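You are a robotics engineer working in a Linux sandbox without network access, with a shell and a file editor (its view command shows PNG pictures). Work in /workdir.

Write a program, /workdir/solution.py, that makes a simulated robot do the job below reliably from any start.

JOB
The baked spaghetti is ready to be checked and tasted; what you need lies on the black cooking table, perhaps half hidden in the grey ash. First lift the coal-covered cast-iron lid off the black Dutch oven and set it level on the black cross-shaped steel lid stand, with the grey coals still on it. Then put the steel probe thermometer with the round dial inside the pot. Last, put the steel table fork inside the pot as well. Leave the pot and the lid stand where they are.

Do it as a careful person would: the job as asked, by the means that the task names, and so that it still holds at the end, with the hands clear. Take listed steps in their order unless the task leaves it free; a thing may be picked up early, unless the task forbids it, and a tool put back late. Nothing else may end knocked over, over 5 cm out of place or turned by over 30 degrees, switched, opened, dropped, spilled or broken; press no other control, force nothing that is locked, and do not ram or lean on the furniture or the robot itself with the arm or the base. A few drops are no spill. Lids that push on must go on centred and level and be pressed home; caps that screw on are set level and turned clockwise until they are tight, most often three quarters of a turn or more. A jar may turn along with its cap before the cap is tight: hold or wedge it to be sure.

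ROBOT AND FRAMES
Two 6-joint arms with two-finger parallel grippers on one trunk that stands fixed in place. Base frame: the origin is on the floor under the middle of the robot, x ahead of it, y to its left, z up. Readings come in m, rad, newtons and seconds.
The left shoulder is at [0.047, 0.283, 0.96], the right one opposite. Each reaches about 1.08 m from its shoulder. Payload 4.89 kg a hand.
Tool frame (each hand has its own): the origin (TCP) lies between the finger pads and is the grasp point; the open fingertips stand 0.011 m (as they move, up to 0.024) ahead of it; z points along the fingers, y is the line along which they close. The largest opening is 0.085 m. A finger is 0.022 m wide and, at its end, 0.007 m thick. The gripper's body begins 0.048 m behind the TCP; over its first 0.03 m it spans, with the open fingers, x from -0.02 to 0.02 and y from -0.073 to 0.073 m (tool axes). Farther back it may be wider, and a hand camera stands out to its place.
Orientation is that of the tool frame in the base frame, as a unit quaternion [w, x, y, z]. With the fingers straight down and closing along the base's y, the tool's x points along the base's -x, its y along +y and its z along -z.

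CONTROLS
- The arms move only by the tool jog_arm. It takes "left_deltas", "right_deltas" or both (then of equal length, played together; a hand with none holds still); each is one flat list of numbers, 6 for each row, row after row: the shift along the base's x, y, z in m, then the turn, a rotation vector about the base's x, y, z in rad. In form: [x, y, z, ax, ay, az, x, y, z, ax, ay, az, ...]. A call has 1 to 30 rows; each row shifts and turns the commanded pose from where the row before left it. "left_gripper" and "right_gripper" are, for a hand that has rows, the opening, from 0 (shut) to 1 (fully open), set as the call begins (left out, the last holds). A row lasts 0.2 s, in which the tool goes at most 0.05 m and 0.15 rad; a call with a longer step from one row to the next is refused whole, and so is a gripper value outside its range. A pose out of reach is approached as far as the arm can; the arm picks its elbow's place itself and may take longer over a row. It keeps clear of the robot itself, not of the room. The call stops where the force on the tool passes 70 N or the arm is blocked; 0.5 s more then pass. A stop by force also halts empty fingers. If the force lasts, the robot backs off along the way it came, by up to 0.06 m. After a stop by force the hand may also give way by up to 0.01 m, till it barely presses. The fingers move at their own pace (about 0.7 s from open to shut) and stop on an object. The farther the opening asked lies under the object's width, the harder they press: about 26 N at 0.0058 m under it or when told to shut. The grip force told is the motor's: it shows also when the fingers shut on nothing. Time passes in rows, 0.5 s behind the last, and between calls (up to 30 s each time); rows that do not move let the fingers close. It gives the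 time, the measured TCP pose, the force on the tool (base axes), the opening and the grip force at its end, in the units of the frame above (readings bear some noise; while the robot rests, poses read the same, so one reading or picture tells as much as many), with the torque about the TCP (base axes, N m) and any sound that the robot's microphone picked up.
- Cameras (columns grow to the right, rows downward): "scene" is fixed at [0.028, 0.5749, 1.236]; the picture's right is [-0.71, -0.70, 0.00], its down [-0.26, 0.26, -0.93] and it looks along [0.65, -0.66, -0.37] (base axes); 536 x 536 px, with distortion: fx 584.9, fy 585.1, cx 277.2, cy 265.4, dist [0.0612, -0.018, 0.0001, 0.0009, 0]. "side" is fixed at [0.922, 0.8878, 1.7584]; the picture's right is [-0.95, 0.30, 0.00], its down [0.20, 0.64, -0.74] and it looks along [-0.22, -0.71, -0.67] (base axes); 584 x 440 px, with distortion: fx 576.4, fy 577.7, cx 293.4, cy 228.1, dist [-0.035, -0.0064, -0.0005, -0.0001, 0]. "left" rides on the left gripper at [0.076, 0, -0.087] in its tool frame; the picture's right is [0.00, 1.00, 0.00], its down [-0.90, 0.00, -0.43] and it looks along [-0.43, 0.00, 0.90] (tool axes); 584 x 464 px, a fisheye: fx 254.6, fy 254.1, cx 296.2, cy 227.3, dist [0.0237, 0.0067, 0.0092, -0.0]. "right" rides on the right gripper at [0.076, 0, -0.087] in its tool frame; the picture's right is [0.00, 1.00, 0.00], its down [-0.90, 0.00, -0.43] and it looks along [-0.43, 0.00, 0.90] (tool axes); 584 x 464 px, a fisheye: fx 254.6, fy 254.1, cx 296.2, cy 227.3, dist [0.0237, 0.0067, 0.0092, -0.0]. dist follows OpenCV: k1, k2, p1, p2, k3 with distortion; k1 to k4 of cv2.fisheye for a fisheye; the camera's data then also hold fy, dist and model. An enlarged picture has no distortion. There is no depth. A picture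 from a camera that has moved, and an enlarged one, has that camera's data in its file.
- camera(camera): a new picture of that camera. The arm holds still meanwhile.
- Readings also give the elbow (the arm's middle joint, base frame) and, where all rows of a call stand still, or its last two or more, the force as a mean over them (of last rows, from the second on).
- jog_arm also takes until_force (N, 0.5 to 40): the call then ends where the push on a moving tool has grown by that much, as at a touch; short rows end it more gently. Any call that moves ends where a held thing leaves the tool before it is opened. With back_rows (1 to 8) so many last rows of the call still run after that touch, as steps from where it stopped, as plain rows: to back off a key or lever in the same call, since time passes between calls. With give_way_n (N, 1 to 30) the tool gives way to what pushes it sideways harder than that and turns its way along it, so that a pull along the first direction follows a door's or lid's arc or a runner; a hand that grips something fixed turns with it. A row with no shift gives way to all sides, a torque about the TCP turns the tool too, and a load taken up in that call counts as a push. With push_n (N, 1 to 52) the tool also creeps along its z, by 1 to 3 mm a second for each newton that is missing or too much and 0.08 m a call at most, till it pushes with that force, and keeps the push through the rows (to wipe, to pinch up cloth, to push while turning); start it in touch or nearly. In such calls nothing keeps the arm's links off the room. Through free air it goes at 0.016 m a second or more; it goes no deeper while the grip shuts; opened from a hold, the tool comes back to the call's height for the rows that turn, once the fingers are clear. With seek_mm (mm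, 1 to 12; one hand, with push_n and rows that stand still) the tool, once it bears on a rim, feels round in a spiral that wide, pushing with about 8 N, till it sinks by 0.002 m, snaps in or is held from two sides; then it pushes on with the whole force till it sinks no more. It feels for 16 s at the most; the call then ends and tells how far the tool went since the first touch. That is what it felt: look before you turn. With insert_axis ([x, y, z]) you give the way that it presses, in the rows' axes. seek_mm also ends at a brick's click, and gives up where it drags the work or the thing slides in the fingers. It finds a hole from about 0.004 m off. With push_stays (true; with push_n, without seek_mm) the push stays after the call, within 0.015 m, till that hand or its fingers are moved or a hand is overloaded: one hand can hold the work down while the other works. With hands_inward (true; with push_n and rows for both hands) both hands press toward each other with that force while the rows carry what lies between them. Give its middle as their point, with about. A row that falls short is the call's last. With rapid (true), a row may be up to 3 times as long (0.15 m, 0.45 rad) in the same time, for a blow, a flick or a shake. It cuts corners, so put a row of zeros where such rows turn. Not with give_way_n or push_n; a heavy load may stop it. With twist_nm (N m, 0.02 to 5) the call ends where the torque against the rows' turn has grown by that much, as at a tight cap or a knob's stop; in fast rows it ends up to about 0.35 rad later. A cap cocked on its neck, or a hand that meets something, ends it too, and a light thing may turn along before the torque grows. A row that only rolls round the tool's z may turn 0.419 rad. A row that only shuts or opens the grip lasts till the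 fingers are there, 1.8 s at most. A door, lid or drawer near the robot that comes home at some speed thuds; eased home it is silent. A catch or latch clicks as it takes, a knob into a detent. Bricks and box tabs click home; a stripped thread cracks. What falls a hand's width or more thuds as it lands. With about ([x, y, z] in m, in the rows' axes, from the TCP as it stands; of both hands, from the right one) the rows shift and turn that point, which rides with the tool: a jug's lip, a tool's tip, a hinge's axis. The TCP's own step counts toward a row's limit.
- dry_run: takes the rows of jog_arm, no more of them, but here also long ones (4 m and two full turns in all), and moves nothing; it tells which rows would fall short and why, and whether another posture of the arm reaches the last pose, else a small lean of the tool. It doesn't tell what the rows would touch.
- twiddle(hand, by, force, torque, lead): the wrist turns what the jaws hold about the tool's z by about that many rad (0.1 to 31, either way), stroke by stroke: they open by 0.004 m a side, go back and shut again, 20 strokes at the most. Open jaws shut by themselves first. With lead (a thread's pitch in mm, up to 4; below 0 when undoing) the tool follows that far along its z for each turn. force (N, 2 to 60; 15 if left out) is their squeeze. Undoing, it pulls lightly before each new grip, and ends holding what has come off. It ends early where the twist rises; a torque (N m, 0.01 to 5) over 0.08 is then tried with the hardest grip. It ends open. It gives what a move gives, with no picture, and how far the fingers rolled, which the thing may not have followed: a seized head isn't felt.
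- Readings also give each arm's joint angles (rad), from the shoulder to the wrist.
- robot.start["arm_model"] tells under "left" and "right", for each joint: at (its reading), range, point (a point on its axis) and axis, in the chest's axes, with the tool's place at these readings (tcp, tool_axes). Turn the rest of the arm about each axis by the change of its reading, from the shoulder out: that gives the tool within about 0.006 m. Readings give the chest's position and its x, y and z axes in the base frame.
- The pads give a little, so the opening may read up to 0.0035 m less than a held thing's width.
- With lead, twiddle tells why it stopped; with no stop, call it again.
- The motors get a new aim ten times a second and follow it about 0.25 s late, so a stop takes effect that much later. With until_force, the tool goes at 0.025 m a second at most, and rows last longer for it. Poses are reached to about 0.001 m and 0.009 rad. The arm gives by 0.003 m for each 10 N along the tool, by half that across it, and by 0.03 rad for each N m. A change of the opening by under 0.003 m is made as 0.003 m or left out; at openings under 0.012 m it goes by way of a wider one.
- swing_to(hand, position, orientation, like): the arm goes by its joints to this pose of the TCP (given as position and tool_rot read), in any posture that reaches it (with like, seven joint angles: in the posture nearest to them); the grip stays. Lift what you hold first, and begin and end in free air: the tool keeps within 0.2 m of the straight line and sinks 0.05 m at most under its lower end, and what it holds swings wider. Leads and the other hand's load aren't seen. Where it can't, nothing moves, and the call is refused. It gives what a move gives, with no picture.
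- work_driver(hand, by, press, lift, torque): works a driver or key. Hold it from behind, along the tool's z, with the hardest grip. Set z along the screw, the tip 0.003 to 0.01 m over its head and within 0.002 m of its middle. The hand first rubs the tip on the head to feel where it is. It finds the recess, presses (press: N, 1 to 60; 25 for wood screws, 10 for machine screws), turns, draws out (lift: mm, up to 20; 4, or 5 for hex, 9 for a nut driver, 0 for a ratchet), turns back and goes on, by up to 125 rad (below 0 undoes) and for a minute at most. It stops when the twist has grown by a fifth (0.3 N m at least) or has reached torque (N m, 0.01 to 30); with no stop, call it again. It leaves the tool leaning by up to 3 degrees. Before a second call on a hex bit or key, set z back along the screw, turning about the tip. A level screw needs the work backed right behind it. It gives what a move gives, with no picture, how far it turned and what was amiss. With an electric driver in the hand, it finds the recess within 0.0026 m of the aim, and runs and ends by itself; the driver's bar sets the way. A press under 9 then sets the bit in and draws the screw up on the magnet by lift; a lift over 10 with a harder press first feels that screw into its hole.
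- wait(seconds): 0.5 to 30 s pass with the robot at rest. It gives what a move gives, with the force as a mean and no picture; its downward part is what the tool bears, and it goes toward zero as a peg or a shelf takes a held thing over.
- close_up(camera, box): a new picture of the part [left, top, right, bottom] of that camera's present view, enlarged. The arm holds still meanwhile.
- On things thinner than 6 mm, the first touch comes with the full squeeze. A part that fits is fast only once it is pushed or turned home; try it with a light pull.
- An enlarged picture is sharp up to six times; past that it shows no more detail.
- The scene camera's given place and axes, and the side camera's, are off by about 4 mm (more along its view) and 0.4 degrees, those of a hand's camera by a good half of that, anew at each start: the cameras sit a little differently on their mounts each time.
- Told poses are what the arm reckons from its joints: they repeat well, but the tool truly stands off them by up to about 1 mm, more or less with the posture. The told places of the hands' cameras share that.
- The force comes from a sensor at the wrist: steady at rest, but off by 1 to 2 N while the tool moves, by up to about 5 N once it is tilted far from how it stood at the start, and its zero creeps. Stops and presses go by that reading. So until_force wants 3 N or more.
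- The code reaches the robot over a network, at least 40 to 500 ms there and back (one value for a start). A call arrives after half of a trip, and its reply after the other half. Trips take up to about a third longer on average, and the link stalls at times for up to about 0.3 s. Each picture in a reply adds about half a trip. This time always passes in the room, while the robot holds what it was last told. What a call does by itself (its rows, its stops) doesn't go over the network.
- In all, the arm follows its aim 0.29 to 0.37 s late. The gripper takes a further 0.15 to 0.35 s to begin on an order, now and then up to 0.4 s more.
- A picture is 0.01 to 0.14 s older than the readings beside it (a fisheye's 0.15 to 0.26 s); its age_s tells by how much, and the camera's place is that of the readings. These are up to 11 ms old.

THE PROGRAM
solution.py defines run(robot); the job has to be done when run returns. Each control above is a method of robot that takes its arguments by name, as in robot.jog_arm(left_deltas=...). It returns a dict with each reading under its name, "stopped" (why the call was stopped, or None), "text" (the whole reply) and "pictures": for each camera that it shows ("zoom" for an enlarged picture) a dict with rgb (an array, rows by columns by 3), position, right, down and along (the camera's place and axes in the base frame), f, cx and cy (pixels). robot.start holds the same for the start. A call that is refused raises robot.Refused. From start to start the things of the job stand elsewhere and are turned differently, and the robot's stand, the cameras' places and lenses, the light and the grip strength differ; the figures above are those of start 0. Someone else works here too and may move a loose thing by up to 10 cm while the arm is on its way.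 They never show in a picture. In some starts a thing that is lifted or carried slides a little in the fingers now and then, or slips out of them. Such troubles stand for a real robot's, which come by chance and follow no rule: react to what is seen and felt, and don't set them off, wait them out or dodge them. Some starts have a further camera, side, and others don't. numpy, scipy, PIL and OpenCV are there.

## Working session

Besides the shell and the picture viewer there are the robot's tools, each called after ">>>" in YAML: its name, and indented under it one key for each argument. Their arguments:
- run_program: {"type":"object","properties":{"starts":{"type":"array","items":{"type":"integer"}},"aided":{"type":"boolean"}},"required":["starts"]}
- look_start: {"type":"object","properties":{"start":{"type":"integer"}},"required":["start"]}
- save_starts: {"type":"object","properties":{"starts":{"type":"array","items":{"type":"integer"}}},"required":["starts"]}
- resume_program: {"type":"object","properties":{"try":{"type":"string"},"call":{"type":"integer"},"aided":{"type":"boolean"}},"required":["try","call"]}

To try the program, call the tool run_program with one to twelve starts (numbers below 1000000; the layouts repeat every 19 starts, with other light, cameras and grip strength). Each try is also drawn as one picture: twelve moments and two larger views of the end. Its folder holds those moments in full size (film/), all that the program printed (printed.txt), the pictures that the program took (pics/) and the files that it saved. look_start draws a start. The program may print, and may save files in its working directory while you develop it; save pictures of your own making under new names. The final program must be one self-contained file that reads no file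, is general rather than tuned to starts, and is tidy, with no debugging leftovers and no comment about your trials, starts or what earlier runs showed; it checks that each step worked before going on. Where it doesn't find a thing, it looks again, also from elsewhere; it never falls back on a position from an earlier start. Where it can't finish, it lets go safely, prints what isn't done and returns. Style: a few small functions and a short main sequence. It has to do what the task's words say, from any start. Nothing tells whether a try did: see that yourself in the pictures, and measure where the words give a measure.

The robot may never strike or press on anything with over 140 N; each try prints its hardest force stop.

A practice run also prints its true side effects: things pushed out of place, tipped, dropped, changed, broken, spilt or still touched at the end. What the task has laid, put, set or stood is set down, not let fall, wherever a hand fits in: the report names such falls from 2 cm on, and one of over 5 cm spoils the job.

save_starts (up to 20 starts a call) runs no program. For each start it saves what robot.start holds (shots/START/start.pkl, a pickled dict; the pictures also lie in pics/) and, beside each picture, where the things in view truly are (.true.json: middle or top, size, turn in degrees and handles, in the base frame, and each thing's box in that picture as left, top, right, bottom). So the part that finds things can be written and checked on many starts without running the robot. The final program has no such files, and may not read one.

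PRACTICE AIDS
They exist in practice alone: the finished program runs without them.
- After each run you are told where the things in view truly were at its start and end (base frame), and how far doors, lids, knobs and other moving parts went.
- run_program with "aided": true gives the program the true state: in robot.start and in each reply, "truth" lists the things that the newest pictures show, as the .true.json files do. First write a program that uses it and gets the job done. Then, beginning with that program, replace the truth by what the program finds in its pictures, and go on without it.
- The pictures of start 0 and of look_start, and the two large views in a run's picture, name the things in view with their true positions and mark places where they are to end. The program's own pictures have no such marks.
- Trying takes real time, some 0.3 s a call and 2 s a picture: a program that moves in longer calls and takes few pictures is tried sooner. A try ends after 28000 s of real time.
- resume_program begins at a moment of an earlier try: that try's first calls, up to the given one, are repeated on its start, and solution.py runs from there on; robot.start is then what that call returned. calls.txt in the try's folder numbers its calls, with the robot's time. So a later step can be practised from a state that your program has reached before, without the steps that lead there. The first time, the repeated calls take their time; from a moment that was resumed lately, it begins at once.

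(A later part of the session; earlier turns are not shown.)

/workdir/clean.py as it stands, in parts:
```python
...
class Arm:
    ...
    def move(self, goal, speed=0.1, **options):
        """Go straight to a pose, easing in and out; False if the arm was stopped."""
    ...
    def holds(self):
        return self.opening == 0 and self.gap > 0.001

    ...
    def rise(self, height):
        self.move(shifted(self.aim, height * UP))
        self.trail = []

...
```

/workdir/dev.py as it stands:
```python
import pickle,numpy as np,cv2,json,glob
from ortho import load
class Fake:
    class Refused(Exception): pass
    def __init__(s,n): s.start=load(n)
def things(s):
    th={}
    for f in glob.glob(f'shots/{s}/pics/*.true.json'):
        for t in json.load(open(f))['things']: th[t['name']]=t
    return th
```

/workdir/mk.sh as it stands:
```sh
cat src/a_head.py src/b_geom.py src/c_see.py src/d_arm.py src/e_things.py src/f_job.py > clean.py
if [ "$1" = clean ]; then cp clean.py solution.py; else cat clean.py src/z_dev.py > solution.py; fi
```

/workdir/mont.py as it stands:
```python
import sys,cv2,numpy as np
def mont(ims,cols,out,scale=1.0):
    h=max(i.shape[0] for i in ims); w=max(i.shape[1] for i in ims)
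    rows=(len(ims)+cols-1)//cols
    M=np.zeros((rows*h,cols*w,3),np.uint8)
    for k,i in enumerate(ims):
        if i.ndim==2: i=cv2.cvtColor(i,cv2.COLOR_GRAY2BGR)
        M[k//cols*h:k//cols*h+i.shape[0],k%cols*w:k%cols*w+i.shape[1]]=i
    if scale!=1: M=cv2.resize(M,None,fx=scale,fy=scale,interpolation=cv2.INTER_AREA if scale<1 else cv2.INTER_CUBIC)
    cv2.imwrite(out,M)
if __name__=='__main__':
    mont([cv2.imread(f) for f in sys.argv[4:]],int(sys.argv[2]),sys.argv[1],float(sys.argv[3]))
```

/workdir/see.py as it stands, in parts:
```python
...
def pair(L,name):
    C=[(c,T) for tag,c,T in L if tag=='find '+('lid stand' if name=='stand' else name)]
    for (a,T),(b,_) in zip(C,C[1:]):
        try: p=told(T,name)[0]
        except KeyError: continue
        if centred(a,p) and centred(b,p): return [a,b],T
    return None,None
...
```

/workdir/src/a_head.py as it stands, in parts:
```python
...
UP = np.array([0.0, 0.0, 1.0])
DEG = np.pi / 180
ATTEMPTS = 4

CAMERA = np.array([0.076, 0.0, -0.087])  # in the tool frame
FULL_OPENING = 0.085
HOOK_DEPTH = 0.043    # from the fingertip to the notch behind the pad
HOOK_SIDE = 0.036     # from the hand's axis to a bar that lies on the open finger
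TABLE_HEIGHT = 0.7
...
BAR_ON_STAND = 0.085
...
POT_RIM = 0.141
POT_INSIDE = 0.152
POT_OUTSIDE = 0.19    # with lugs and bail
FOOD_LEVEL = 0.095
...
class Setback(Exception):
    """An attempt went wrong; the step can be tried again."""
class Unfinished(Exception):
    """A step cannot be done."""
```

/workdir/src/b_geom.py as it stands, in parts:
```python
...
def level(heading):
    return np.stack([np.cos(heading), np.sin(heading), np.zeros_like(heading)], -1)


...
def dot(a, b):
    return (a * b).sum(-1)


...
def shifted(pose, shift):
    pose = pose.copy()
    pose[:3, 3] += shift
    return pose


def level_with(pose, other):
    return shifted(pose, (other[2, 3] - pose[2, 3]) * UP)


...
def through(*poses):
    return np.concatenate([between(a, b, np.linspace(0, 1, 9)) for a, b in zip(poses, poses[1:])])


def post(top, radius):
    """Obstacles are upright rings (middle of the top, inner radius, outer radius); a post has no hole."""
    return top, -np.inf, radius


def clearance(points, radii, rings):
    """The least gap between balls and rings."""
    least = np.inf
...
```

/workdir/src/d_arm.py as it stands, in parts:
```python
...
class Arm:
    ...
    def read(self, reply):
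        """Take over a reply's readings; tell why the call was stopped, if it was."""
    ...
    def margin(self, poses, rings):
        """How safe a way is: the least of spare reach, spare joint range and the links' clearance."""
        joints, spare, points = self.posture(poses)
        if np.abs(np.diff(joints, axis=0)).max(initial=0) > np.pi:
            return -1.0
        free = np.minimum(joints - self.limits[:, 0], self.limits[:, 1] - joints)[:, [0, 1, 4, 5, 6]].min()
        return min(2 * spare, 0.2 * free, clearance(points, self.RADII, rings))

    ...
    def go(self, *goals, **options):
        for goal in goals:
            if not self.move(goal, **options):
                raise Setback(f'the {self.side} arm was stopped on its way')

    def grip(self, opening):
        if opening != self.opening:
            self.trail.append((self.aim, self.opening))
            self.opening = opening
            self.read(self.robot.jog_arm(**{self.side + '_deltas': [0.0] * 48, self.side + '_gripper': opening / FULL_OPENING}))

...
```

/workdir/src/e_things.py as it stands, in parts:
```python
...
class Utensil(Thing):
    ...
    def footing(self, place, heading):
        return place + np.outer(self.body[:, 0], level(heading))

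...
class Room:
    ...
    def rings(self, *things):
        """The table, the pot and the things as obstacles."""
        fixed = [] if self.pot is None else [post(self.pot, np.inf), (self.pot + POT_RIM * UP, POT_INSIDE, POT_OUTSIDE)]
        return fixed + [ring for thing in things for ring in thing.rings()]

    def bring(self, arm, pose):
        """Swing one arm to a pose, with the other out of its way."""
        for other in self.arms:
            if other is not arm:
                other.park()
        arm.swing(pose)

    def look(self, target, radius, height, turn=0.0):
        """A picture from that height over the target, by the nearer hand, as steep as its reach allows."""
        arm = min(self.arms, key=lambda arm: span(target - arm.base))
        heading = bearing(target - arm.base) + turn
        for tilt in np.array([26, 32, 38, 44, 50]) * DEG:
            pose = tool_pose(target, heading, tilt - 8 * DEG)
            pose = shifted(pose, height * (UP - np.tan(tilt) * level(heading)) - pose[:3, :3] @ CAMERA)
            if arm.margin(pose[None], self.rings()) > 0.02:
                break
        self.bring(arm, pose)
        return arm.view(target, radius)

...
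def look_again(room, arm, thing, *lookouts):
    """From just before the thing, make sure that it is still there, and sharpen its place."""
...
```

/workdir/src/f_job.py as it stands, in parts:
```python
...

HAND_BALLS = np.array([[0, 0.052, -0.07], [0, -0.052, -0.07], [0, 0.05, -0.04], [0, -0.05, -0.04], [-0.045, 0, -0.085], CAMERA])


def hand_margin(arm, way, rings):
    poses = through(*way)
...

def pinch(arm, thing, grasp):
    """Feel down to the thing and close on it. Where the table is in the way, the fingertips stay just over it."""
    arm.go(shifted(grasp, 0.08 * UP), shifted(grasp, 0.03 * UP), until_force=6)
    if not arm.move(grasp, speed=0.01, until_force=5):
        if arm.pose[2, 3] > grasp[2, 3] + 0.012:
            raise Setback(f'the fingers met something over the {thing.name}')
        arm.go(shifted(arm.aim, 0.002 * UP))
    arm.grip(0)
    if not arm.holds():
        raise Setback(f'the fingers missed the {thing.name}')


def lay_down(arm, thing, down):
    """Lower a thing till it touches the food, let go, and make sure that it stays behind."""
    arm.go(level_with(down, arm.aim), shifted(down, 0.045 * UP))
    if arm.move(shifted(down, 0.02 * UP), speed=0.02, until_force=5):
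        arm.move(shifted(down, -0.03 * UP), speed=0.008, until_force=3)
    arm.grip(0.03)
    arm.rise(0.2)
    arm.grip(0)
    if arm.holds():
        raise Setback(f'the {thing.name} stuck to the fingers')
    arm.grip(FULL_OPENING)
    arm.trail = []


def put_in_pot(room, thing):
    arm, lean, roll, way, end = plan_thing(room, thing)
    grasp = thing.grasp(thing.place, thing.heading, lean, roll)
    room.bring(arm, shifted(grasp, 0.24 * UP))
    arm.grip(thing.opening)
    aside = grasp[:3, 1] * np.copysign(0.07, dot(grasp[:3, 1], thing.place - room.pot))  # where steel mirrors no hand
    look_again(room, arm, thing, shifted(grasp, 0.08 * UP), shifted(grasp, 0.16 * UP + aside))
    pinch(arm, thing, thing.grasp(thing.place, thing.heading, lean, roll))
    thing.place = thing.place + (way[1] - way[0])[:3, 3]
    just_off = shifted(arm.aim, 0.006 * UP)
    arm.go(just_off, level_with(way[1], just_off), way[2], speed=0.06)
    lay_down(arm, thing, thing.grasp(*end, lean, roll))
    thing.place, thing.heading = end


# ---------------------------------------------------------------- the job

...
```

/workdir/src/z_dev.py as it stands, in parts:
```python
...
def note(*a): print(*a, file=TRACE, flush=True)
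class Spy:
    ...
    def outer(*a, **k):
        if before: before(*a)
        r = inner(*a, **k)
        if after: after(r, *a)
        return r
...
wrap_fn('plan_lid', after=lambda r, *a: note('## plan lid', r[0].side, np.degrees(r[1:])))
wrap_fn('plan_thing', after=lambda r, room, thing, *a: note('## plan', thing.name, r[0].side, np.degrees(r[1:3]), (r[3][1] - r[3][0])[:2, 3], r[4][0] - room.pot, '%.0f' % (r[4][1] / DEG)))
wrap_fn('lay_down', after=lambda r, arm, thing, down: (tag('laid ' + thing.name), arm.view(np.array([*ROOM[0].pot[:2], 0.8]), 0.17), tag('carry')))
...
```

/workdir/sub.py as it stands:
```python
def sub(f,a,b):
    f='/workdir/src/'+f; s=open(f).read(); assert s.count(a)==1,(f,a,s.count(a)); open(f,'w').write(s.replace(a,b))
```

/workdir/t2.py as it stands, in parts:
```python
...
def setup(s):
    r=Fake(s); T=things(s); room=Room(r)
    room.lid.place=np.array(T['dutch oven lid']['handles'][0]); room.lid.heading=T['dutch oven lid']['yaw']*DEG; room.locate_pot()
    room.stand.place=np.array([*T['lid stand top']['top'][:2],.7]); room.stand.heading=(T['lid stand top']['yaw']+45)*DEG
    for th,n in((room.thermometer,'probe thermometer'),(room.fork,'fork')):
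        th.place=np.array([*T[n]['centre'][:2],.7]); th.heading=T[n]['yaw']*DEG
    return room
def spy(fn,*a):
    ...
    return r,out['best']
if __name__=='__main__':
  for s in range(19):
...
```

```bash
cd /workdir && time python3 t2.py | cut -d'|' -f2,3; ls runs | tail -20; cat runs/028_start86/trace.txt | tail -60
```

```text
 th 0.012 m0.008 [0.017 0.047] r [-11. -90.] [0.06 0.  ] -90 sp0.034 | fo 0.005 m0.013 [0.026 0.148] l [0. 0.] [-0.02 -0.03] -60 sp0.026 2s
 th -0.003 m0.013 [0.06 0.  ] r [-11. -90.] [ 0.03 -0.06] -90 sp0.019 | fo 0.010 m0.012 [0.026 0.148] l [0. 0.] [-0.02  0.03] 45 sp0.013 1s
 th -0.003 m0.013 [0.06 0.  ] r [-11. -90.] [ 0.03 -0.06] -90 sp0.019 | fo 0.023 m0.001 [0.026 0.148] l [20.  0.] [0.03 0.06] 0 sp0.003 5s
 th -0.001 m0.014 [0.049 0.009] r [-11. -90.] [0.06 0.  ] -90 sp0.034 | fo 0.005 m0.013 [0.026 0.148] r [0. 0.] [-0.02 -0.03] -60 sp0.026 2s
 th -0.003 m0.013 [0.06 0.  ] r [-11. -90.] [ 0.03 -0.06] -90 sp0.019 | fo 0.021 m0.015 [-0.044  0.122] r [12.  0.] [-0.02  0.03] 60 sp0.016 5s
 th -0.001 m0.014 [0.049 0.009] r [-11. -90.] [ 0.03 -0.06] -90 sp0.019 | fo 0.009 m0.013 [0.026 0.148] l [0. 0.] [-0.03 -0.02] -75 sp0.014 2s
 th -0.003 m0.013 [0.06 0.  ] r [-11. -90.] [ 0.03 -0.06] -90 sp0.019 | fo 0.021 m0.015 [-0.044  0.122] r [12.  0.] [-0.02  0.03] 60 sp0.016 6s
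 th -0.003 m0.013 [0.06 0.  ] r [-11. -90.] [ 0.03 -0.06] -90 sp0.019 | fo 0.014 m0.010 [0.   0.15] r [12.  0.] [-0.02  0.03] 45 sp0.013 4s
 th 0.014 m0.020 [ 0.01  -0.059] r [-11. -90.] [ 0.03 -0.06] -90 sp0.019 | fo 0.001 m0.017 [0.015 0.026] r [0. 0.] [-0.02  0.03] 45 sp0.013 8s
 th -0.002 m0.013 [0.06 0.  ] r [-11. -90.] [ 0.   -0.04] -120 sp0.048 | fo 0.017 m0.011 [-0.024  0.138] r [0. 0.] [-0.03  0.02] 60 sp0.012 5s
 th 0.011 m0.017 [0.019 0.023] r [-11. -90.] [-0.03 -0.06] -30 sp0.034 | fo 0.015 m0.009 [0.026 0.148] l [12.  0.] [0.03 0.02] -45 sp0.033 3s
 th -0.003 m0.013 [0.06 0.  ] r [-11. -90.] [ 0.03 -0.06] -90 sp0.019 | fo 0.010 m0.015 [0.026 0.148] r [12.  0.] [-0.02  0.03] 60 sp0.016 3s
 th -0.003 m0.013 [0.06 0.  ] r [-11. -90.] [ 0.03 -0.06] -90 sp0.019 | fo 0.021 m0.015 [-0.044  0.122] r [12.  0.] [-0.02  0.03] 60 sp0.016 5s
 th -0.003 m0.013 [0.06 0.  ] r [-11. -90.] [ 0.03 -0.06] -90 sp0.019 | fo 0.009 m0.013 [0.026 0.148] l [0. 0.] [-0.03 -0.02] -75 sp0.014 2s
 th 0.002 m0.017 [0.038 0.014] r [-11. -90.] [0.06 0.  ] -90 sp0.034 | fo 0.010 m0.015 [0.026 0.148] l [12.  0.] [-0.02 -0.03] -60 sp0.026 3s
 th -0.003 m0.013 [0.06 0.  ] r [-11. -90.] [ 0.03 -0.06] -90 sp0.019 | fo 0.009 m0.013 [0.026 0.148] r [0. 0.] [-0.02  0.03] 45 sp0.013 2s
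 th -0.003 m0.013 [0.06 0.  ] r [-11. -90.] [ 0.03 -0.06] -90 sp0.019 | fo 0.009 m0.013 [0.   0.15] r [0. 0.] [-0.02  0.03] 45 sp0.013 5s
 th -0.003 m0.013 [0.06 0.  ] r [-11. -90.] [ 0.03 -0.06] -90 sp0.019 | fo 0.009 m0.013 [0.026 0.148] l [0. 0.] [-0.03 -0.02] -75 sp0.014 2s
 th -0.003 m0.013 [0.06 0.  ] r [-11. -90.] [ 0.03 -0.06] -90 sp0.019 | fo 0.011 m0.015 [0.026 0.148] l [12.  0.] [-0.03 -0.02] -90 sp0.023 3s
028_start74
028_start75
028_start76
028_start78
028_start80
028_start81
028_start82
028_start86
028_start87
old_start0
old_start1
old_start10
old_start11
old_start2
old_start3
old_start4
old_start5
old_start6
old_start7
old_start8
112.0 jog_a l [0.954 0.259 0.805] f [  1.    0.7 -23.1] g 0.0856 
113.5 jog_a l [0.954 0.259 0.804] f [  2.    0.7 -16.9] g 0.0852 
115.0 jog_a l [0.954 0.259 0.804] f [  2.2   1.3 -11.8] g 0.0852 
116.5 jog_a l [0.953 0.259 0.804] f [ 2.1  1.2 -7.7] g 0.0852 
118.0 jog_a l [0.952 0.259 0.801] f [-0.4  0.9  1.4] g 0.0852 
119.5 jog_a l [0.951 0.259 0.797] f [-0.3 -0.4  2.8] g 0.0852 
124.1 jog_a l [0.939 0.259 0.798] f [-0.4  1.2  1.1] g 0.0852 
127.4 jog_a l [0.914 0.259 0.82 ] f [-0.3  0.9  0.7] g 0.0852 
129.7 jog_a l [0.892 0.259 0.84 ] f [-0.2  0.9  0.7] g 0.0852 
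134.2 jog_a l [0.892 0.259 1.05 ] f [-0.4  1.   1.1] g 0.0852 
138.2 swing l [0.875 0.316 1.061] f [ 0.7  0.7 -0.2] g 0.0852 
142.6 swing l [0.856 0.219 1.061] f [-1.   0.2  0.3] g 0.0852 
   fit 2 ash 0.96 [0.914 0.256 0.785] 0
   fit 2 handle 0.75 [0.91  0.259 0.783] -90 | 0.34 [0.904 0.245 0.8  ] -102 | 0.31 [0.903 0.27  0.805] 86
## found lid [0.91  0.259 0.783] -90 ERR [-0.8 -0.4 -1.9] 0.2
## plan thermometer right [-11. -90.] [0.019 0.023] [-0.065  0.     0.095] -89
147.2 swing l [0.42 0.5  1.22] f [ 0.2 -0.2  0.3] g 0.0852 
149.5 swing r [0.717 0.086 0.997] f [ 0.4 -1.1 -0.2] g 0.0852 
152.4 jog_a r [0.718 0.085 0.998] f [ 1.  -1.  -0.1] g 0.0504 
156.1 jog_a r [0.718 0.085 0.837] f [ 1.2 -1.3 -0.2] g 0.0504 
   fit 1 thermometer 0.92 [0.72  0.027 0.7  ] -91
## again thermometer [0.72  0.027 0.7  ] -91 ERR [ 0. -2.  0.] -0.5
160.5 jog_a r [0.721 0.084 0.788] f [ 0.6 -0.7 -0.3] g 0.0504 
166.4 jog_a r [0.72  0.084 0.757] f [ 0.6 -0.5 -0.1] g 0.0504 
169.8 jog_a r [0.72  0.084 0.757] f [ 0.1 -0.7 -0.2] g 0.0096 
171.1 jog_a r [0.721 0.084 0.763] f [ 0.8 -0.8 -0.9] g 0.0096 
173.0 jog_a r [0.737 0.108 0.763] f [ 0.3 -1.1 -1.1] g 0.0096 
178.9 jog_a r [0.736 0.108 0.943] f [ 0.5 -0.8 -1.2] g 0.0096 
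183.2 jog_a r [ 0.871 -0.03   0.943] f [ 0.2 -0.3 -1. ] g 0.0096 
185.1 jog_a r [ 0.871 -0.031  0.897] f [ 0.6 -0.5 -0.9] g 0.0096 
188.3 jog_a r [ 0.871 -0.03   0.872] f [ 0.7 -1.1 -0.4] g 0.0096 
194.3 jog_a r [ 0.872 -0.03   0.848] f [ 0.8 -0.6  1.1] g 0.0096 ight hand): the force on the tool changed by as much as was asked; the
197.3 jog_a r [ 0.872 -0.03   0.848] f [ 0.4 -0.8 -0.1] g 0.0304 
200.4 jog_a r [ 0.87  -0.031  1.003] f [ 1.  -1.1 -0.6] g 0.0304 
203.1 jog_a r [ 0.87  -0.031  1.003] f [ 0.9 -0.8 -0.8] g 0.0 
206.2 jog_a r [ 0.87  -0.031  1.003] f [ 1.  -1.  -0.7] g 0.0848 
## plan fork left [12.  0.] [0.026 0.148] [-0.017 -0.03   0.095] 0
211.6 swing r [ 0.42 -0.5   1.22] f [0.6 0.2 0.1] g 0.0848 
213.7 swing l [0.677 0.304 0.957] f [-0.5 -0.1  0.1] g 0.0852 
216.9 jog_a l [0.677 0.304 0.957] f [-0.7 -0.1  0. ] g 0.0404 
220.6 jog_a l [0.677 0.304 0.797] f [0.  0.5 0.6] g 0.0404 
   fit 1 haft 0.87 [0.757 0.307 0.7  ] 2
## again fork [0.757 0.307 0.7  ] 2 ERR [-4.  2.  0.] 2.3
224.9 jog_a l [0.672 0.303 0.747] f [0.5 0.2 0.9] g 0.0404 
230.9 jog_a l [0.672 0.303 0.717] f [0.2 0.5 0.7] g 0.0404 
234.0 jog_a l [0.672 0.303 0.717] f [0.2 0.3 1.1] g 0.0115 
235.3 jog_a l [0.673 0.303 0.723] f [ 0.3 -0.1  0.1] g 0.0115 
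240.4 jog_a l [0.702 0.451 0.725] f [-1.4 -2.7  5.6] g 0.0115 
246.3 jog_a l [0.703 0.451 0.902] f [-0.5 -0.5 -0.4] g 0.0115 
253.1 jog_a l [0.799 0.035 0.902] f [ 0.2  0.7 -0.2] g 0.0115 
257.4 jog_a l [ 0.835 -0.119  0.902] f [0.  0.8 0. ] g 0.0115 
259.3 jog_a l [ 0.835 -0.119  0.857] f [0.3 0.1 0.6] g 0.0115 
262.4 jog_a l [ 0.835 -0.119  0.831] f [-0.3  0.   0.5] g 0.0115 
267.7 jog_a l [ 0.836 -0.119  0.814] f [0.5 0.  0.9] g 0.0115 eft hand): the force on the tool changed by as much as was asked; the 
270.4 jog_a l [ 0.836 -0.119  0.814] f [0.4 0.  0.8] g 0.0304 
273.1 jog_a l [ 0.834 -0.118  0.943] f [-0.1  0.  -0.1] g 0.0304 
276.1 jog_a l [ 0.834 -0.118  0.942] f [ 0.   0.1 -0.1] g 0.0 
279.4 jog_a l [ 0.834 -0.118  0.942] f [0.2 0.1 0. ] g 0.0852 
283.4 swing l [0.419 0.5   1.22 ] f [0.4 0.  0.3] g 0.0852 
cpu 9
real	1m9.135s
user	1m8.804s
sys	0m0.168s
```

```bash
cd /workdir && ls runs/028_start86 runs/028_start86/film | head -40; cat dev.py data.py see.py | head -120
```

```text
runs/028_start86:
calls.txt
film
film.png
log.pkl
pics
printed.txt
solution.py
trace.txt

runs/028_start86/film:
00_0s.png
01_17s.png
02_34s.png
03_51s.png
04_68s.png
05_88s.png
06_120s.png
07_143s.png
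08_170s.png
09_206s.png
10_246s.png
11_283s.png
import pickle,numpy as np,cv2,json,glob
from ortho import load
class Fake:
    class Refused(Exception): pass
    def __init__(s,n): s.start=load(n)
def things(s):
    th={}
    for f in glob.glob(f'shots/{s}/pics/*.true.json'):
        for t in json.load(open(f))['things']: th[t['name']]=t
    return th
import pickle,glob,numpy as np,cv2
def logs(*pre):
    for d in sorted(sum([glob.glob(f'/workdir/runs/{a}') for a in pre],[])):
        try: L=pickle.load(open(d+'/log.pkl','rb'))
        except Exception: continue
        out=[]; T={}
        for tag,c,tr in L:
            c=dict(c); c['rgb']=cv2.imdecode(c['rgb'],1)
            for k in('position','right','down','along'): c[k]=np.array(c[k])
            T=dict(T); T.update({t['name']:t for t in tr or []})
            out.append((tag,c,T))
        yield d.split('/')[-1],out
import os; os.environ['OMP_NUM_THREADS']=os.environ['OPENBLAS_NUM_THREADS']='1'
import clean
from clean import *
from data import logs
from mont import mont
import time,sys,warnings; warnings.simplefilter('ignore')
np.set_printoptions(precision=3, suppress=True, linewidth=220); cv2.setNumThreads(1)
wrap=lambda a:(a+np.pi)%(2*np.pi)-np.pi
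def told(T,name):
    if name=='lid': t=T['dutch oven lid']; return np.array(t['handles'][0]),t['yaw']*DEG
    if name=='stand': t=T['lid stand top']; return np.array([*t['top'][:2],0.7]),(t['yaw']+45)*DEG
    if name=='thermometer': t=T['probe thermometer']; h=t['yaw']*DEG; return np.array([*t['centre'][:2],0.7]),h
    if name=='fork': t=T['fork']; h=t['yaw']*DEG; return np.array([*t['centre'][:2],0.7]),h
def V(c): return View(c,c['shift'])
def parts_at(v,o,p,h,gap=0.0015):
    b=v.sampler(p,gap/2); spin=Rotation.from_euler('z',h).as_matrix()
    return np.array([np.nanmean(np.tanh(3*(b(p[None],P[0]@spin.T)-b(p[None],P[1]@spin.T)))) for P in o((v.eye-p)@spin,gap)])
def crop(c,o,p,h,size=0.26,gap=0.0015,px=440,label=''):
    v=V(c); q=(p-v.eye)@v.matrix.T; u,w=q[:2]/q[2]
    half=size/2*c['f']/q[2]; sc=px/2/half
    M=np.array([[sc,0,px/2-u*sc],[0,sc,px/2-w*sc]]); im=cv2.warpAffine(np.ascontiguousarray(c['rgb'][...,::-1]),M,(px,px),flags=cv2.INTER_CUBIC)
    if o:
      spin=Rotation.from_euler('z',h).as_matrix(); P=np.hstack(o((v.eye-p)@spin,gap))@spin.T+p
      for Q,col in zip(P,((0,200,0),(0,0,255))):
        q=(Q-v.eye)@v.matrix.T; q=q[:,:2]/q[:,2:]@M[:,:2]+M[:,2]
        for x in q: cv2.circle(im,tuple(x.round().astype(int)),1,col,-1)
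    cv2.putText(im,label,(5,20),0,0.6,(0,255,255),2)
    return im
def pic(c,label=''):
    im=np.ascontiguousarray(c['rgb'][...,::-1]); cv2.putText(im,label,(5,25),0,0.8,(0,255,255),2); return im
O={'lid':handle_outline,'stand':stand_outline,'thermometer':thermometer_outline,'fork':fork_outline}
def centred(c,p):
    v=V(c); q=(p-v.eye)@v.matrix.T; u=q[:2]/q[2]; return np.linalg.norm(u-292)<130 and .3<np.linalg.norm(p-v.eye)<.43
def pair(L,name):
    C=[(c,T) for tag,c,T in L if tag=='find '+('lid stand' if name=='stand' else name)]
    for (a,T),(b,_) in zip(C,C[1:]):
        try: p=told(T,name)[0]
        except KeyError: continue
        if centred(a,p) and centred(b,p): return [a,b],T
    return None,None
def mask(v,T):
    bar=told(T,'lid')[0]; v.hide(np.array([*T['dutch oven']['centre'][:2],.7+POT_RIM]),POT_OUTSIDE-.015,POT_RIM); v.hide(bar-.02*UP,LID_RADIUS+.003,.03); return v
```

View /workdir/start0/pics/000_side.png

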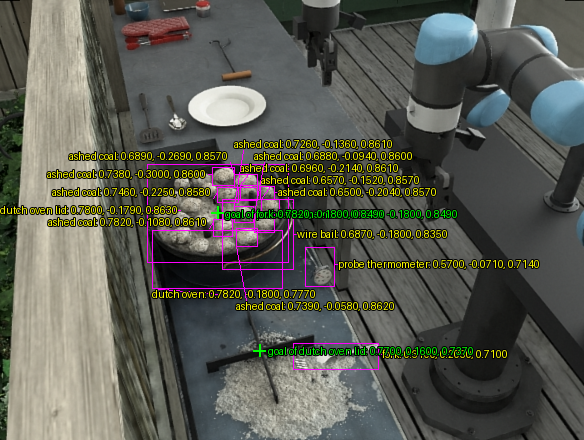

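```bash
cd /workdir && mkdir -p old/src3 && cp src/*.py old/src3/ && python3 - <<'EOF'
from sub import sub
s=open('src/f_job.py').read()
a=s.index('HAND_BALLS = '); b=s.index('def pinch(')
s=s[:a]+'''Pickup = namedtuple('Pickup', 'cost arm grip way')
Rest = namedtuple('Rest', 'cost place heading')


def hand_margin(arm, way, rings):
    poses = through(*way)
    points = poses[:, None, :3, 3] + HAND_BALLS @ poses[:, :3, :3].transpose(0, 2, 1)
    return min(arm.margin(poses, rings), clearance(points, 0.025, rings + [TABLE]))


def lift_way(grasp, slide):
    """From the grasp just off the table, along the slide, and up to clear the pot's rim."""
    return [shifted(grasp, shift) for shift in (0.006 * UP, slide + 0.006 * UP, slide + (POT_RIM + 0.045) * UP)]


def slides(room, thing):
    """The level shifts that bring a thing out from under the lid and past the stand, with their costs, best first.

    A good one is short and ends away from the table's edge, where a thing that slips would be lost.
    """
    feet, radii = thing.footing(thing.place, thing.heading), thing.body[:, 1]
    overhead, in_the_way = room.rings(room.lid), room.rings(room.stand)
    gap = min(0.005, clearance(feet, radii, in_the_way) - 0.002)
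    free = []
    for angle in np.arange(0, 360, 10) * DEG:
        for slide in np.outer(np.arange(0, 0.25, 0.01), level(angle)):
            if clearance(feet + slide, radii, in_the_way) < gap:
                break
            if clearance(feet + slide, radii, overhead) > 0.012:
                outward = abs(thing.place + slide - room.stand.place)[0] - thing.berth
                free.append((0.6 * max(outward, 0) + 0.05 * np.abs(slide).sum(), slide))
    return sorted(free, key=lambda pair: pair[0])


def pickups(room, thing):
    """Each arm and grip that can take a thing up, with its best way from the grasp to the height of the carry."""
    rings, choices = room.rings(room.lid), slides(room, thing)
    for arm, lean, roll in product(room.arms, thing.leans, thing.rolls):
        grasp = thing.grasp(thing.place, thing.heading, lean, roll)
        gap = min(0.008, hand_margin(arm, [grasp, grasp], rings) - 0.002)
        if gap < -0.02:
            continue
        for cost, slide in choices:
            if hand_margin(arm, lift_way(grasp, slide), rings) > gap:
                cost += 0.02 * abs(lean - thing.leans[0]) + 0.001 * abs(roll) - gap
                yield Pickup(cost, arm, (lean, roll), lift_way(grasp, slide))
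                break


def rests(room, thing, taken):
    """The ways for a thing to lie on the food, clear of the pot's wall and of what is taken."""
    for out, angle, turn in product((0.035, 0.06, 0.085), np.arange(0, 360, 30) * DEG, np.arange(-150, 151, 15) * DEG):
        place, heading = room.pot + out * level(angle) + FOOD_LEVEL * UP, thing.heading + turn
        gap = clearance(thing.footing(place, heading), thing.body[:, 1], room.rings() + taken)
        if gap > -0.012:
            yield Rest(0.003 * abs(turn) + max(0, 0.022 - gap), place, heading)


def plan_thing(room, thing, taken):
    """The pickup and the rest that go best together, given the hand's clearance on the way between them."""
    least, choice = 0.1, None
    pairs = product(pickups(room, thing), rests(room, thing, taken))
    for pickup, rest in sorted(pairs, key=lambda pair: pair[0].cost + pair[1].cost):
        if pickup.cost + rest.cost >= least:
            break
        high, down = pickup.way[-1], thing.grasp(rest.place, rest.heading, *pickup.grip)
        gap = hand_margin(pickup.arm, [high, level_with(down, high), down], room.rings(room.lid) + taken)
        cost = pickup.cost + rest.cost + max(0, 0.018 - gap)
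        if gap > -0.012 and cost < least:
            least, choice = cost, (pickup, rest)
    if choice is None:
        raise Unfinished(f'neither arm can bring the {thing.name} to the pot')
    return choice


def taken_in_pot(room, thing):
    """The fork keeps off the thermometer; the thermometer leaves room for the fork and for the hand that brings it."""
    if thing is room.fork:
        return room.thermometer.rings()
    _, rest = plan_thing(room, room.fork, [])
    feet = room.fork.footing(rest.place, rest.heading) + 0.02 * UP
    return [post(feet[0], 0.06)] + [post(foot, 0.014) for foot in feet]


'''+s[b:]
a=s.index('def put_in_pot('); b=s.index('# ---------------------------------------------------------------- the job')
s=s[:a]+'''def put_in_pot(room, thing):
    (_, arm, grip, way), rest = plan_thing(room, thing, taken_in_pot(room, thing))
    grasp = thing.grasp(thing.place, thing.heading, *grip)
    room.bring(arm, shifted(grasp, 0.24 * UP))
    arm.grip(thing.opening)
    aside = grasp[:3, 1] * np.copysign(0.07, dot(grasp[:3, 1], thing.place - room.pot))  # where steel mirrors no hand
    look_again(room, arm, thing, shifted(grasp, 0.08 * UP), shifted(grasp, 0.16 * UP + aside))
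    pinch(arm, thing, thing.grasp(thing.place, thing.heading, *grip))
    thing.place = thing.place + (way[1] - way[0])[:3, 3]
    just_off = shifted(arm.aim, 0.006 * UP)
    arm.go(just_off, level_with(way[1], just_off), way[2], speed=0.06)
    lay_down(arm, thing, thing.grasp(rest.place, rest.heading, *grip))
    thing.place, thing.heading = rest.place, rest.heading


'''+s[b:]
open('src/f_job.py','w').write(s)
sub('a_head.py','''FULL_OPENING = 0.085
''','''HAND_BALLS = np.array([[0, 0.052, -0.07], [0, -0.052, -0.07], [0, 0.05, -0.04], [0, -0.05, -0.04],
                       [-0.045, 0, -0.085], CAMERA])
FULL_OPENING = 0.085
''')
sub('b_geom.py','''    return top, -np.inf, radius
''','''    return top, -np.inf, radius


TABLE = post(TABLE_HEIGHT * UP, np.inf)
''')
sub('d_arm.py','clearance(points, self.RADII, rings))','clearance(points, self.RADII, rings + [TABLE]))')
sub('e_things.py','''        """The table, the pot and the things as obstacles."""
        fixed = [] if self.pot is None else [post(self.pot, np.inf), (self.pot + POT_RIM * UP, POT_INSIDE, POT_OUTSIDE)]
        return fixed + [ring for thing in things for ring in thing.rings()]
''','''        """The pot and the things as obstacles."""
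        wall = self.pot + POT_RIM * UP, POT_INSIDE, POT_OUTSIDE
        return [wall] + [ring for thing in things for ring in thing.rings()]
''')
sub('e_things.py','arm.margin(pose[None], self.rings()) > 0.02','arm.margin(pose[None], []) > 0.02')
sub('z_dev.py',"""note('## plan', thing.name, r[0].side, np.degrees(r[1:3]), (r[3][1] - r[3][0])[:2, 3], r[4][0] - room.pot, '%.0f' % (r[4][1] / DEG))""","""note('## plan', thing.name, r[0].arm.side, np.degrees(r[0].grip), (r[0].way[1] - r[0].way[0])[:2, 3], r[1].place - room.pot, '%.0f' % (r[1].heading / DEG))""")
t=open('t2.py').read()
a=t.index("if __name__")
t=t[:a]+'''def one(s):
    room=setup(s); t=time.time(); goal=room.stand.place+[-.012,0,BAR_ON_STAND]
    c,b=spy(plan_lid,room,goal); o='%d lid %.3f %s %s '%(s,b,c[0].side[0],np.degrees(c[1:]).round())
    room.lid.place=goal; laid=[]
    for th in(room.thermometer,room.fork):
        (p,r),b=spy(plan_thing,room,th,taken_in_pot(room,th))
        so=(p.way[1]-p.way[0])[:,3]; down=th.grasp(r.place,r.heading,*p.grip)
        m0=hand_margin(p.arm,p.way,room.rings(room.lid)); mg=hand_margin(p.arm,[p.way[2],level_with(down,p.way[2]),down],room.rings(room.lid,*laid))
        sp=clearance(th.footing(r.place,r.heading),th.body[:,1],room.rings(*laid))
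        o+='| %s %.3f m%.3f %.3f %s %s %s %s %d sp%.3f '%(th.name[:2],b,m0,mg,so[:2],p.arm.side[0],np.degrees(p.grip).round(),(r.place-room.pot)[:2].round(2),round(r.heading/DEG),sp)
        th.place,th.heading=r.place,r.heading; laid=[th]
    return o+'%.0fs'%(time.time()-t)
if __name__=='__main__':
    import multiprocessing as mp
    with mp.Pool(4) as P:
        for o in P.map(one,range(19)): print(o)
'''
open('t2.py','w').write("import os; os.environ['OMP_NUM_THREADS']=os.environ['OPENBLAS_NUM_THREADS']='1'\n"+t)
EOF
nproc; sh mk.sh; time python3 t2.py | cut -d'|' -f2,3
```

```text
2
 th 0.029 m0.008 0.054 [0.017 0.047] r [-11. -90.] [ 0.   -0.06] -165 sp0.046 | fo 0.002 m0.013 0.025 [0.   0.15] l [0. 0.] [0.02 0.03] 0 sp0.026 4s
 th 0.000 m0.013 0.054 [0.06 0.  ] r [-11. -90.] [ 0.   -0.06] -165 sp0.046 | fo 0.002 m0.012 0.025 [0.   0.15] l [0. 0.] [0.02 0.03] 0 sp0.026 3s
 th 0.000 m0.013 0.040 [0.06 0.  ] r [-11. -90.] [-0.03 -0.05] -15 sp0.027 | fo 0.020 m0.032 0.003 [0.   0.15] l [12.  0.] [0.02 0.03] -30 sp0.038 8s
 th 0.007 m0.014 0.054 [0.049 0.009] r [-11. -90.] [ 0.   -0.06] -165 sp0.046 | fo 0.002 m0.013 0.025 [0.   0.15] r [0. 0.] [0.02 0.03] 0 sp0.026 4s
 th -0.001 m0.013 0.040 [0.06 0.  ] r [-11. -90.] [0.03 0.05] -45 sp0.027 | fo 0.028 m0.035 0.014 [-0.024  0.138] r [ 20. 180.] [ 0.02 -0.03] -15 sp0.021 8s
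 th 0.007 m0.014 0.047 [0.049 0.009] r [-11. -90.] [ 0.   -0.09] -165 sp0.025 | fo 0.004 m0.013 0.017 [0.   0.15] l [0. 0.] [0.02 0.03] -15 sp0.033 4s
 th 0.000 m0.013 0.047 [0.06 0.  ] r [-11. -90.] [ 0.   -0.09] -165 sp0.025 | fo 0.028 m0.035 0.014 [-0.024  0.138] r [ 20. 180.] [0.03 0.02] -15 sp0.021 10s
 th 0.000 m0.013 0.054 [0.06 0.  ] r [-11. -90.] [ 0.   -0.06] -165 sp0.046 | fo 0.012 m0.010 0.010 [0.   0.15] r [12.  0.] [0.02 0.03] 0 sp0.026 5s
 th 0.037 m0.020 0.054 [ 0.01  -0.059] r [-11. -90.] [ 0.   -0.06] -165 sp0.046 | fo -0.006 m0.038 0.025 [0.005 0.03 ] r [0. 0.] [0.02 0.03] 0 sp0.026 4s
 th 0.000 m0.013 0.030 [0.06 0.  ] r [-11. -90.] [ 0.   -0.06] -165 sp0.046 | fo 0.007 m0.032 0.015 [0.   0.15] r [12.  0.] [0.02 0.03] 0 sp0.026 4s
 th 0.026 m0.019 0.031 [0.019 0.023] r [-11. -90.] [-0.04 -0.07] -195 sp0.025 | fo 0.007 m0.031 0.015 [0.   0.15] l [12.  0.] [0.02 0.03] 0 sp0.026 4s
 th 0.000 m0.013 0.054 [0.06 0.  ] r [-11. -90.] [ 0.   -0.06] -165 sp0.046 | fo 0.007 m0.032 0.015 [0.   0.15] r [12.  0.] [0.02 0.03] 0 sp0.026 4s
 th 0.000 m0.013 0.047 [0.06 0.  ] r [-11. -90.] [ 0.   -0.09] -165 sp0.025 | fo 0.028 m0.035 0.014 [-0.024  0.138] r [ 20. 180.] [0.03 0.02] -15 sp0.021 8s
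 th 0.000 m0.013 0.054 [0.06 0.  ] r [-11. -90.] [ 0.   -0.06] -165 sp0.046 | fo 0.002 m0.013 0.025 [0.   0.15] l [0. 0.] [0.02 0.03] 0 sp0.026 3s
 th 0.014 m0.017 0.054 [0.038 0.014] r [-11. -90.] [ 0.   -0.06] -165 sp0.046 | fo 0.007 m0.032 0.015 [0.   0.15] l [12.  0.] [0.02 0.03] 0 sp0.026 4s
 th 0.000 m0.013 0.054 [0.06 0.  ] r [-11. -90.] [ 0.   -0.06] -165 sp0.046 | fo 0.002 m0.013 0.025 [0.   0.15] r [0. 0.] [0.02 0.03] 0 sp0.026 3s
 th 0.000 m0.013 0.054 [0.06 0.  ] r [-11. -90.] [ 0.   -0.06] -165 sp0.046 | fo 0.002 m0.013 0.025 [0.   0.15] r [0. 0.] [0.02 0.03] 0 sp0.026 4s
 th 0.000 m0.013 0.047 [0.06 0.  ] r [-11. -90.] [ 0.   -0.09] -165 sp0.025 | fo 0.003 m0.013 0.017 [0.   0.15] l [0. 0.] [0.02 0.03] -15 sp0.033 3s
 th 0.000 m0.013 0.054 [0.06 0.  ] r [-11. -90.] [ 0.   -0.06] -165 sp0.046 | fo 0.007 m0.032 0.015 [0.   0.15] l [12.  0.] [0.02 0.03] 0 sp0.026 4s
real	0m23.664s
user	0m46.406s
sys	0m0.123s
```

```bash
cd /workdir && python3 - <<'EOF'
from sub import sub
s=open('src/f_job.py').read()
a=s.index('def lay_down('); b=s.index('# ---------------------------------------------------------------- the job')
s=s[:a]+'''def carry(arm, thing, *poses):
    """Take the held thing through the poses. Its place follows, to be looked at first if it slips out."""
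    for pose in poses:
        start = arm.pose
        arrived = arm.move(pose, speed=0.07)
        thing.place = thing.place + (arm.pose - start)[:3, 3] * [1, 1, 0]
        if not (arrived and arm.holds()):
            raise Setback(f'the {thing.name} ' + ('met something' if arm.holds() else 'slipped out of the fingers'))


def lay_down(arm, thing, down):
    """Lower a thing till it touches the food, let go, and make sure that it stays behind."""
    if arm.move(shifted(down, 0.02 * UP), speed=0.025, until_force=5):
        arm.move(shifted(down, -0.03 * UP), speed=0.008, until_force=3)
    if arm.holds() and arm.pose[2, 3] > down[2, 3] + 0.035:
        raise Setback(f'the {thing.name} met something over the food')
    arm.grip(0.03)
    arm.rise(0.2)
    arm.grip(0)
    if arm.holds():
        raise Setback(f'the {thing.name} stuck to the fingers')
    arm.grip(FULL_OPENING)
    arm.trail = []


def put_in_pot(room, thing):
    (_, arm, grip, way), rest = plan_thing(room, thing, taken_in_pot(room, thing))
    grasp, down = thing.grasp(thing.place, thing.heading, *grip), thing.grasp(rest.place, rest.heading, *grip)
    room.bring(arm, shifted(grasp, 0.24 * UP))
    arm.grip(thing.opening)
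    aside = grasp[:3, 1] * np.copysign(0.07, dot(grasp[:3, 1], thing.place - room.pot))  # where steel mirrors no hand
    look_again(room, arm, thing, shifted(grasp, 0.08 * UP), shifted(grasp, 0.16 * UP + aside))
    pinch(arm, thing, thing.grasp(thing.place, thing.heading, *grip))
    just_off = shifted(arm.aim, 0.006 * UP)
    slid = shifted(just_off, (way[1] - way[0])[:3, 3])
    carry(arm, thing, just_off, slid, way[2], level_with(down, way[2]))
    lay_down(arm, thing, down)
    thing.place, thing.heading = rest.place, rest.heading


'''+s[b:]
open('src/f_job.py','w').write(s)
sub('a_head.py','ATTEMPTS = 4','ATTEMPTS = 6')
EOF
sh mk.sh; python3 -c "import solution"
```

```text
(no output)
```

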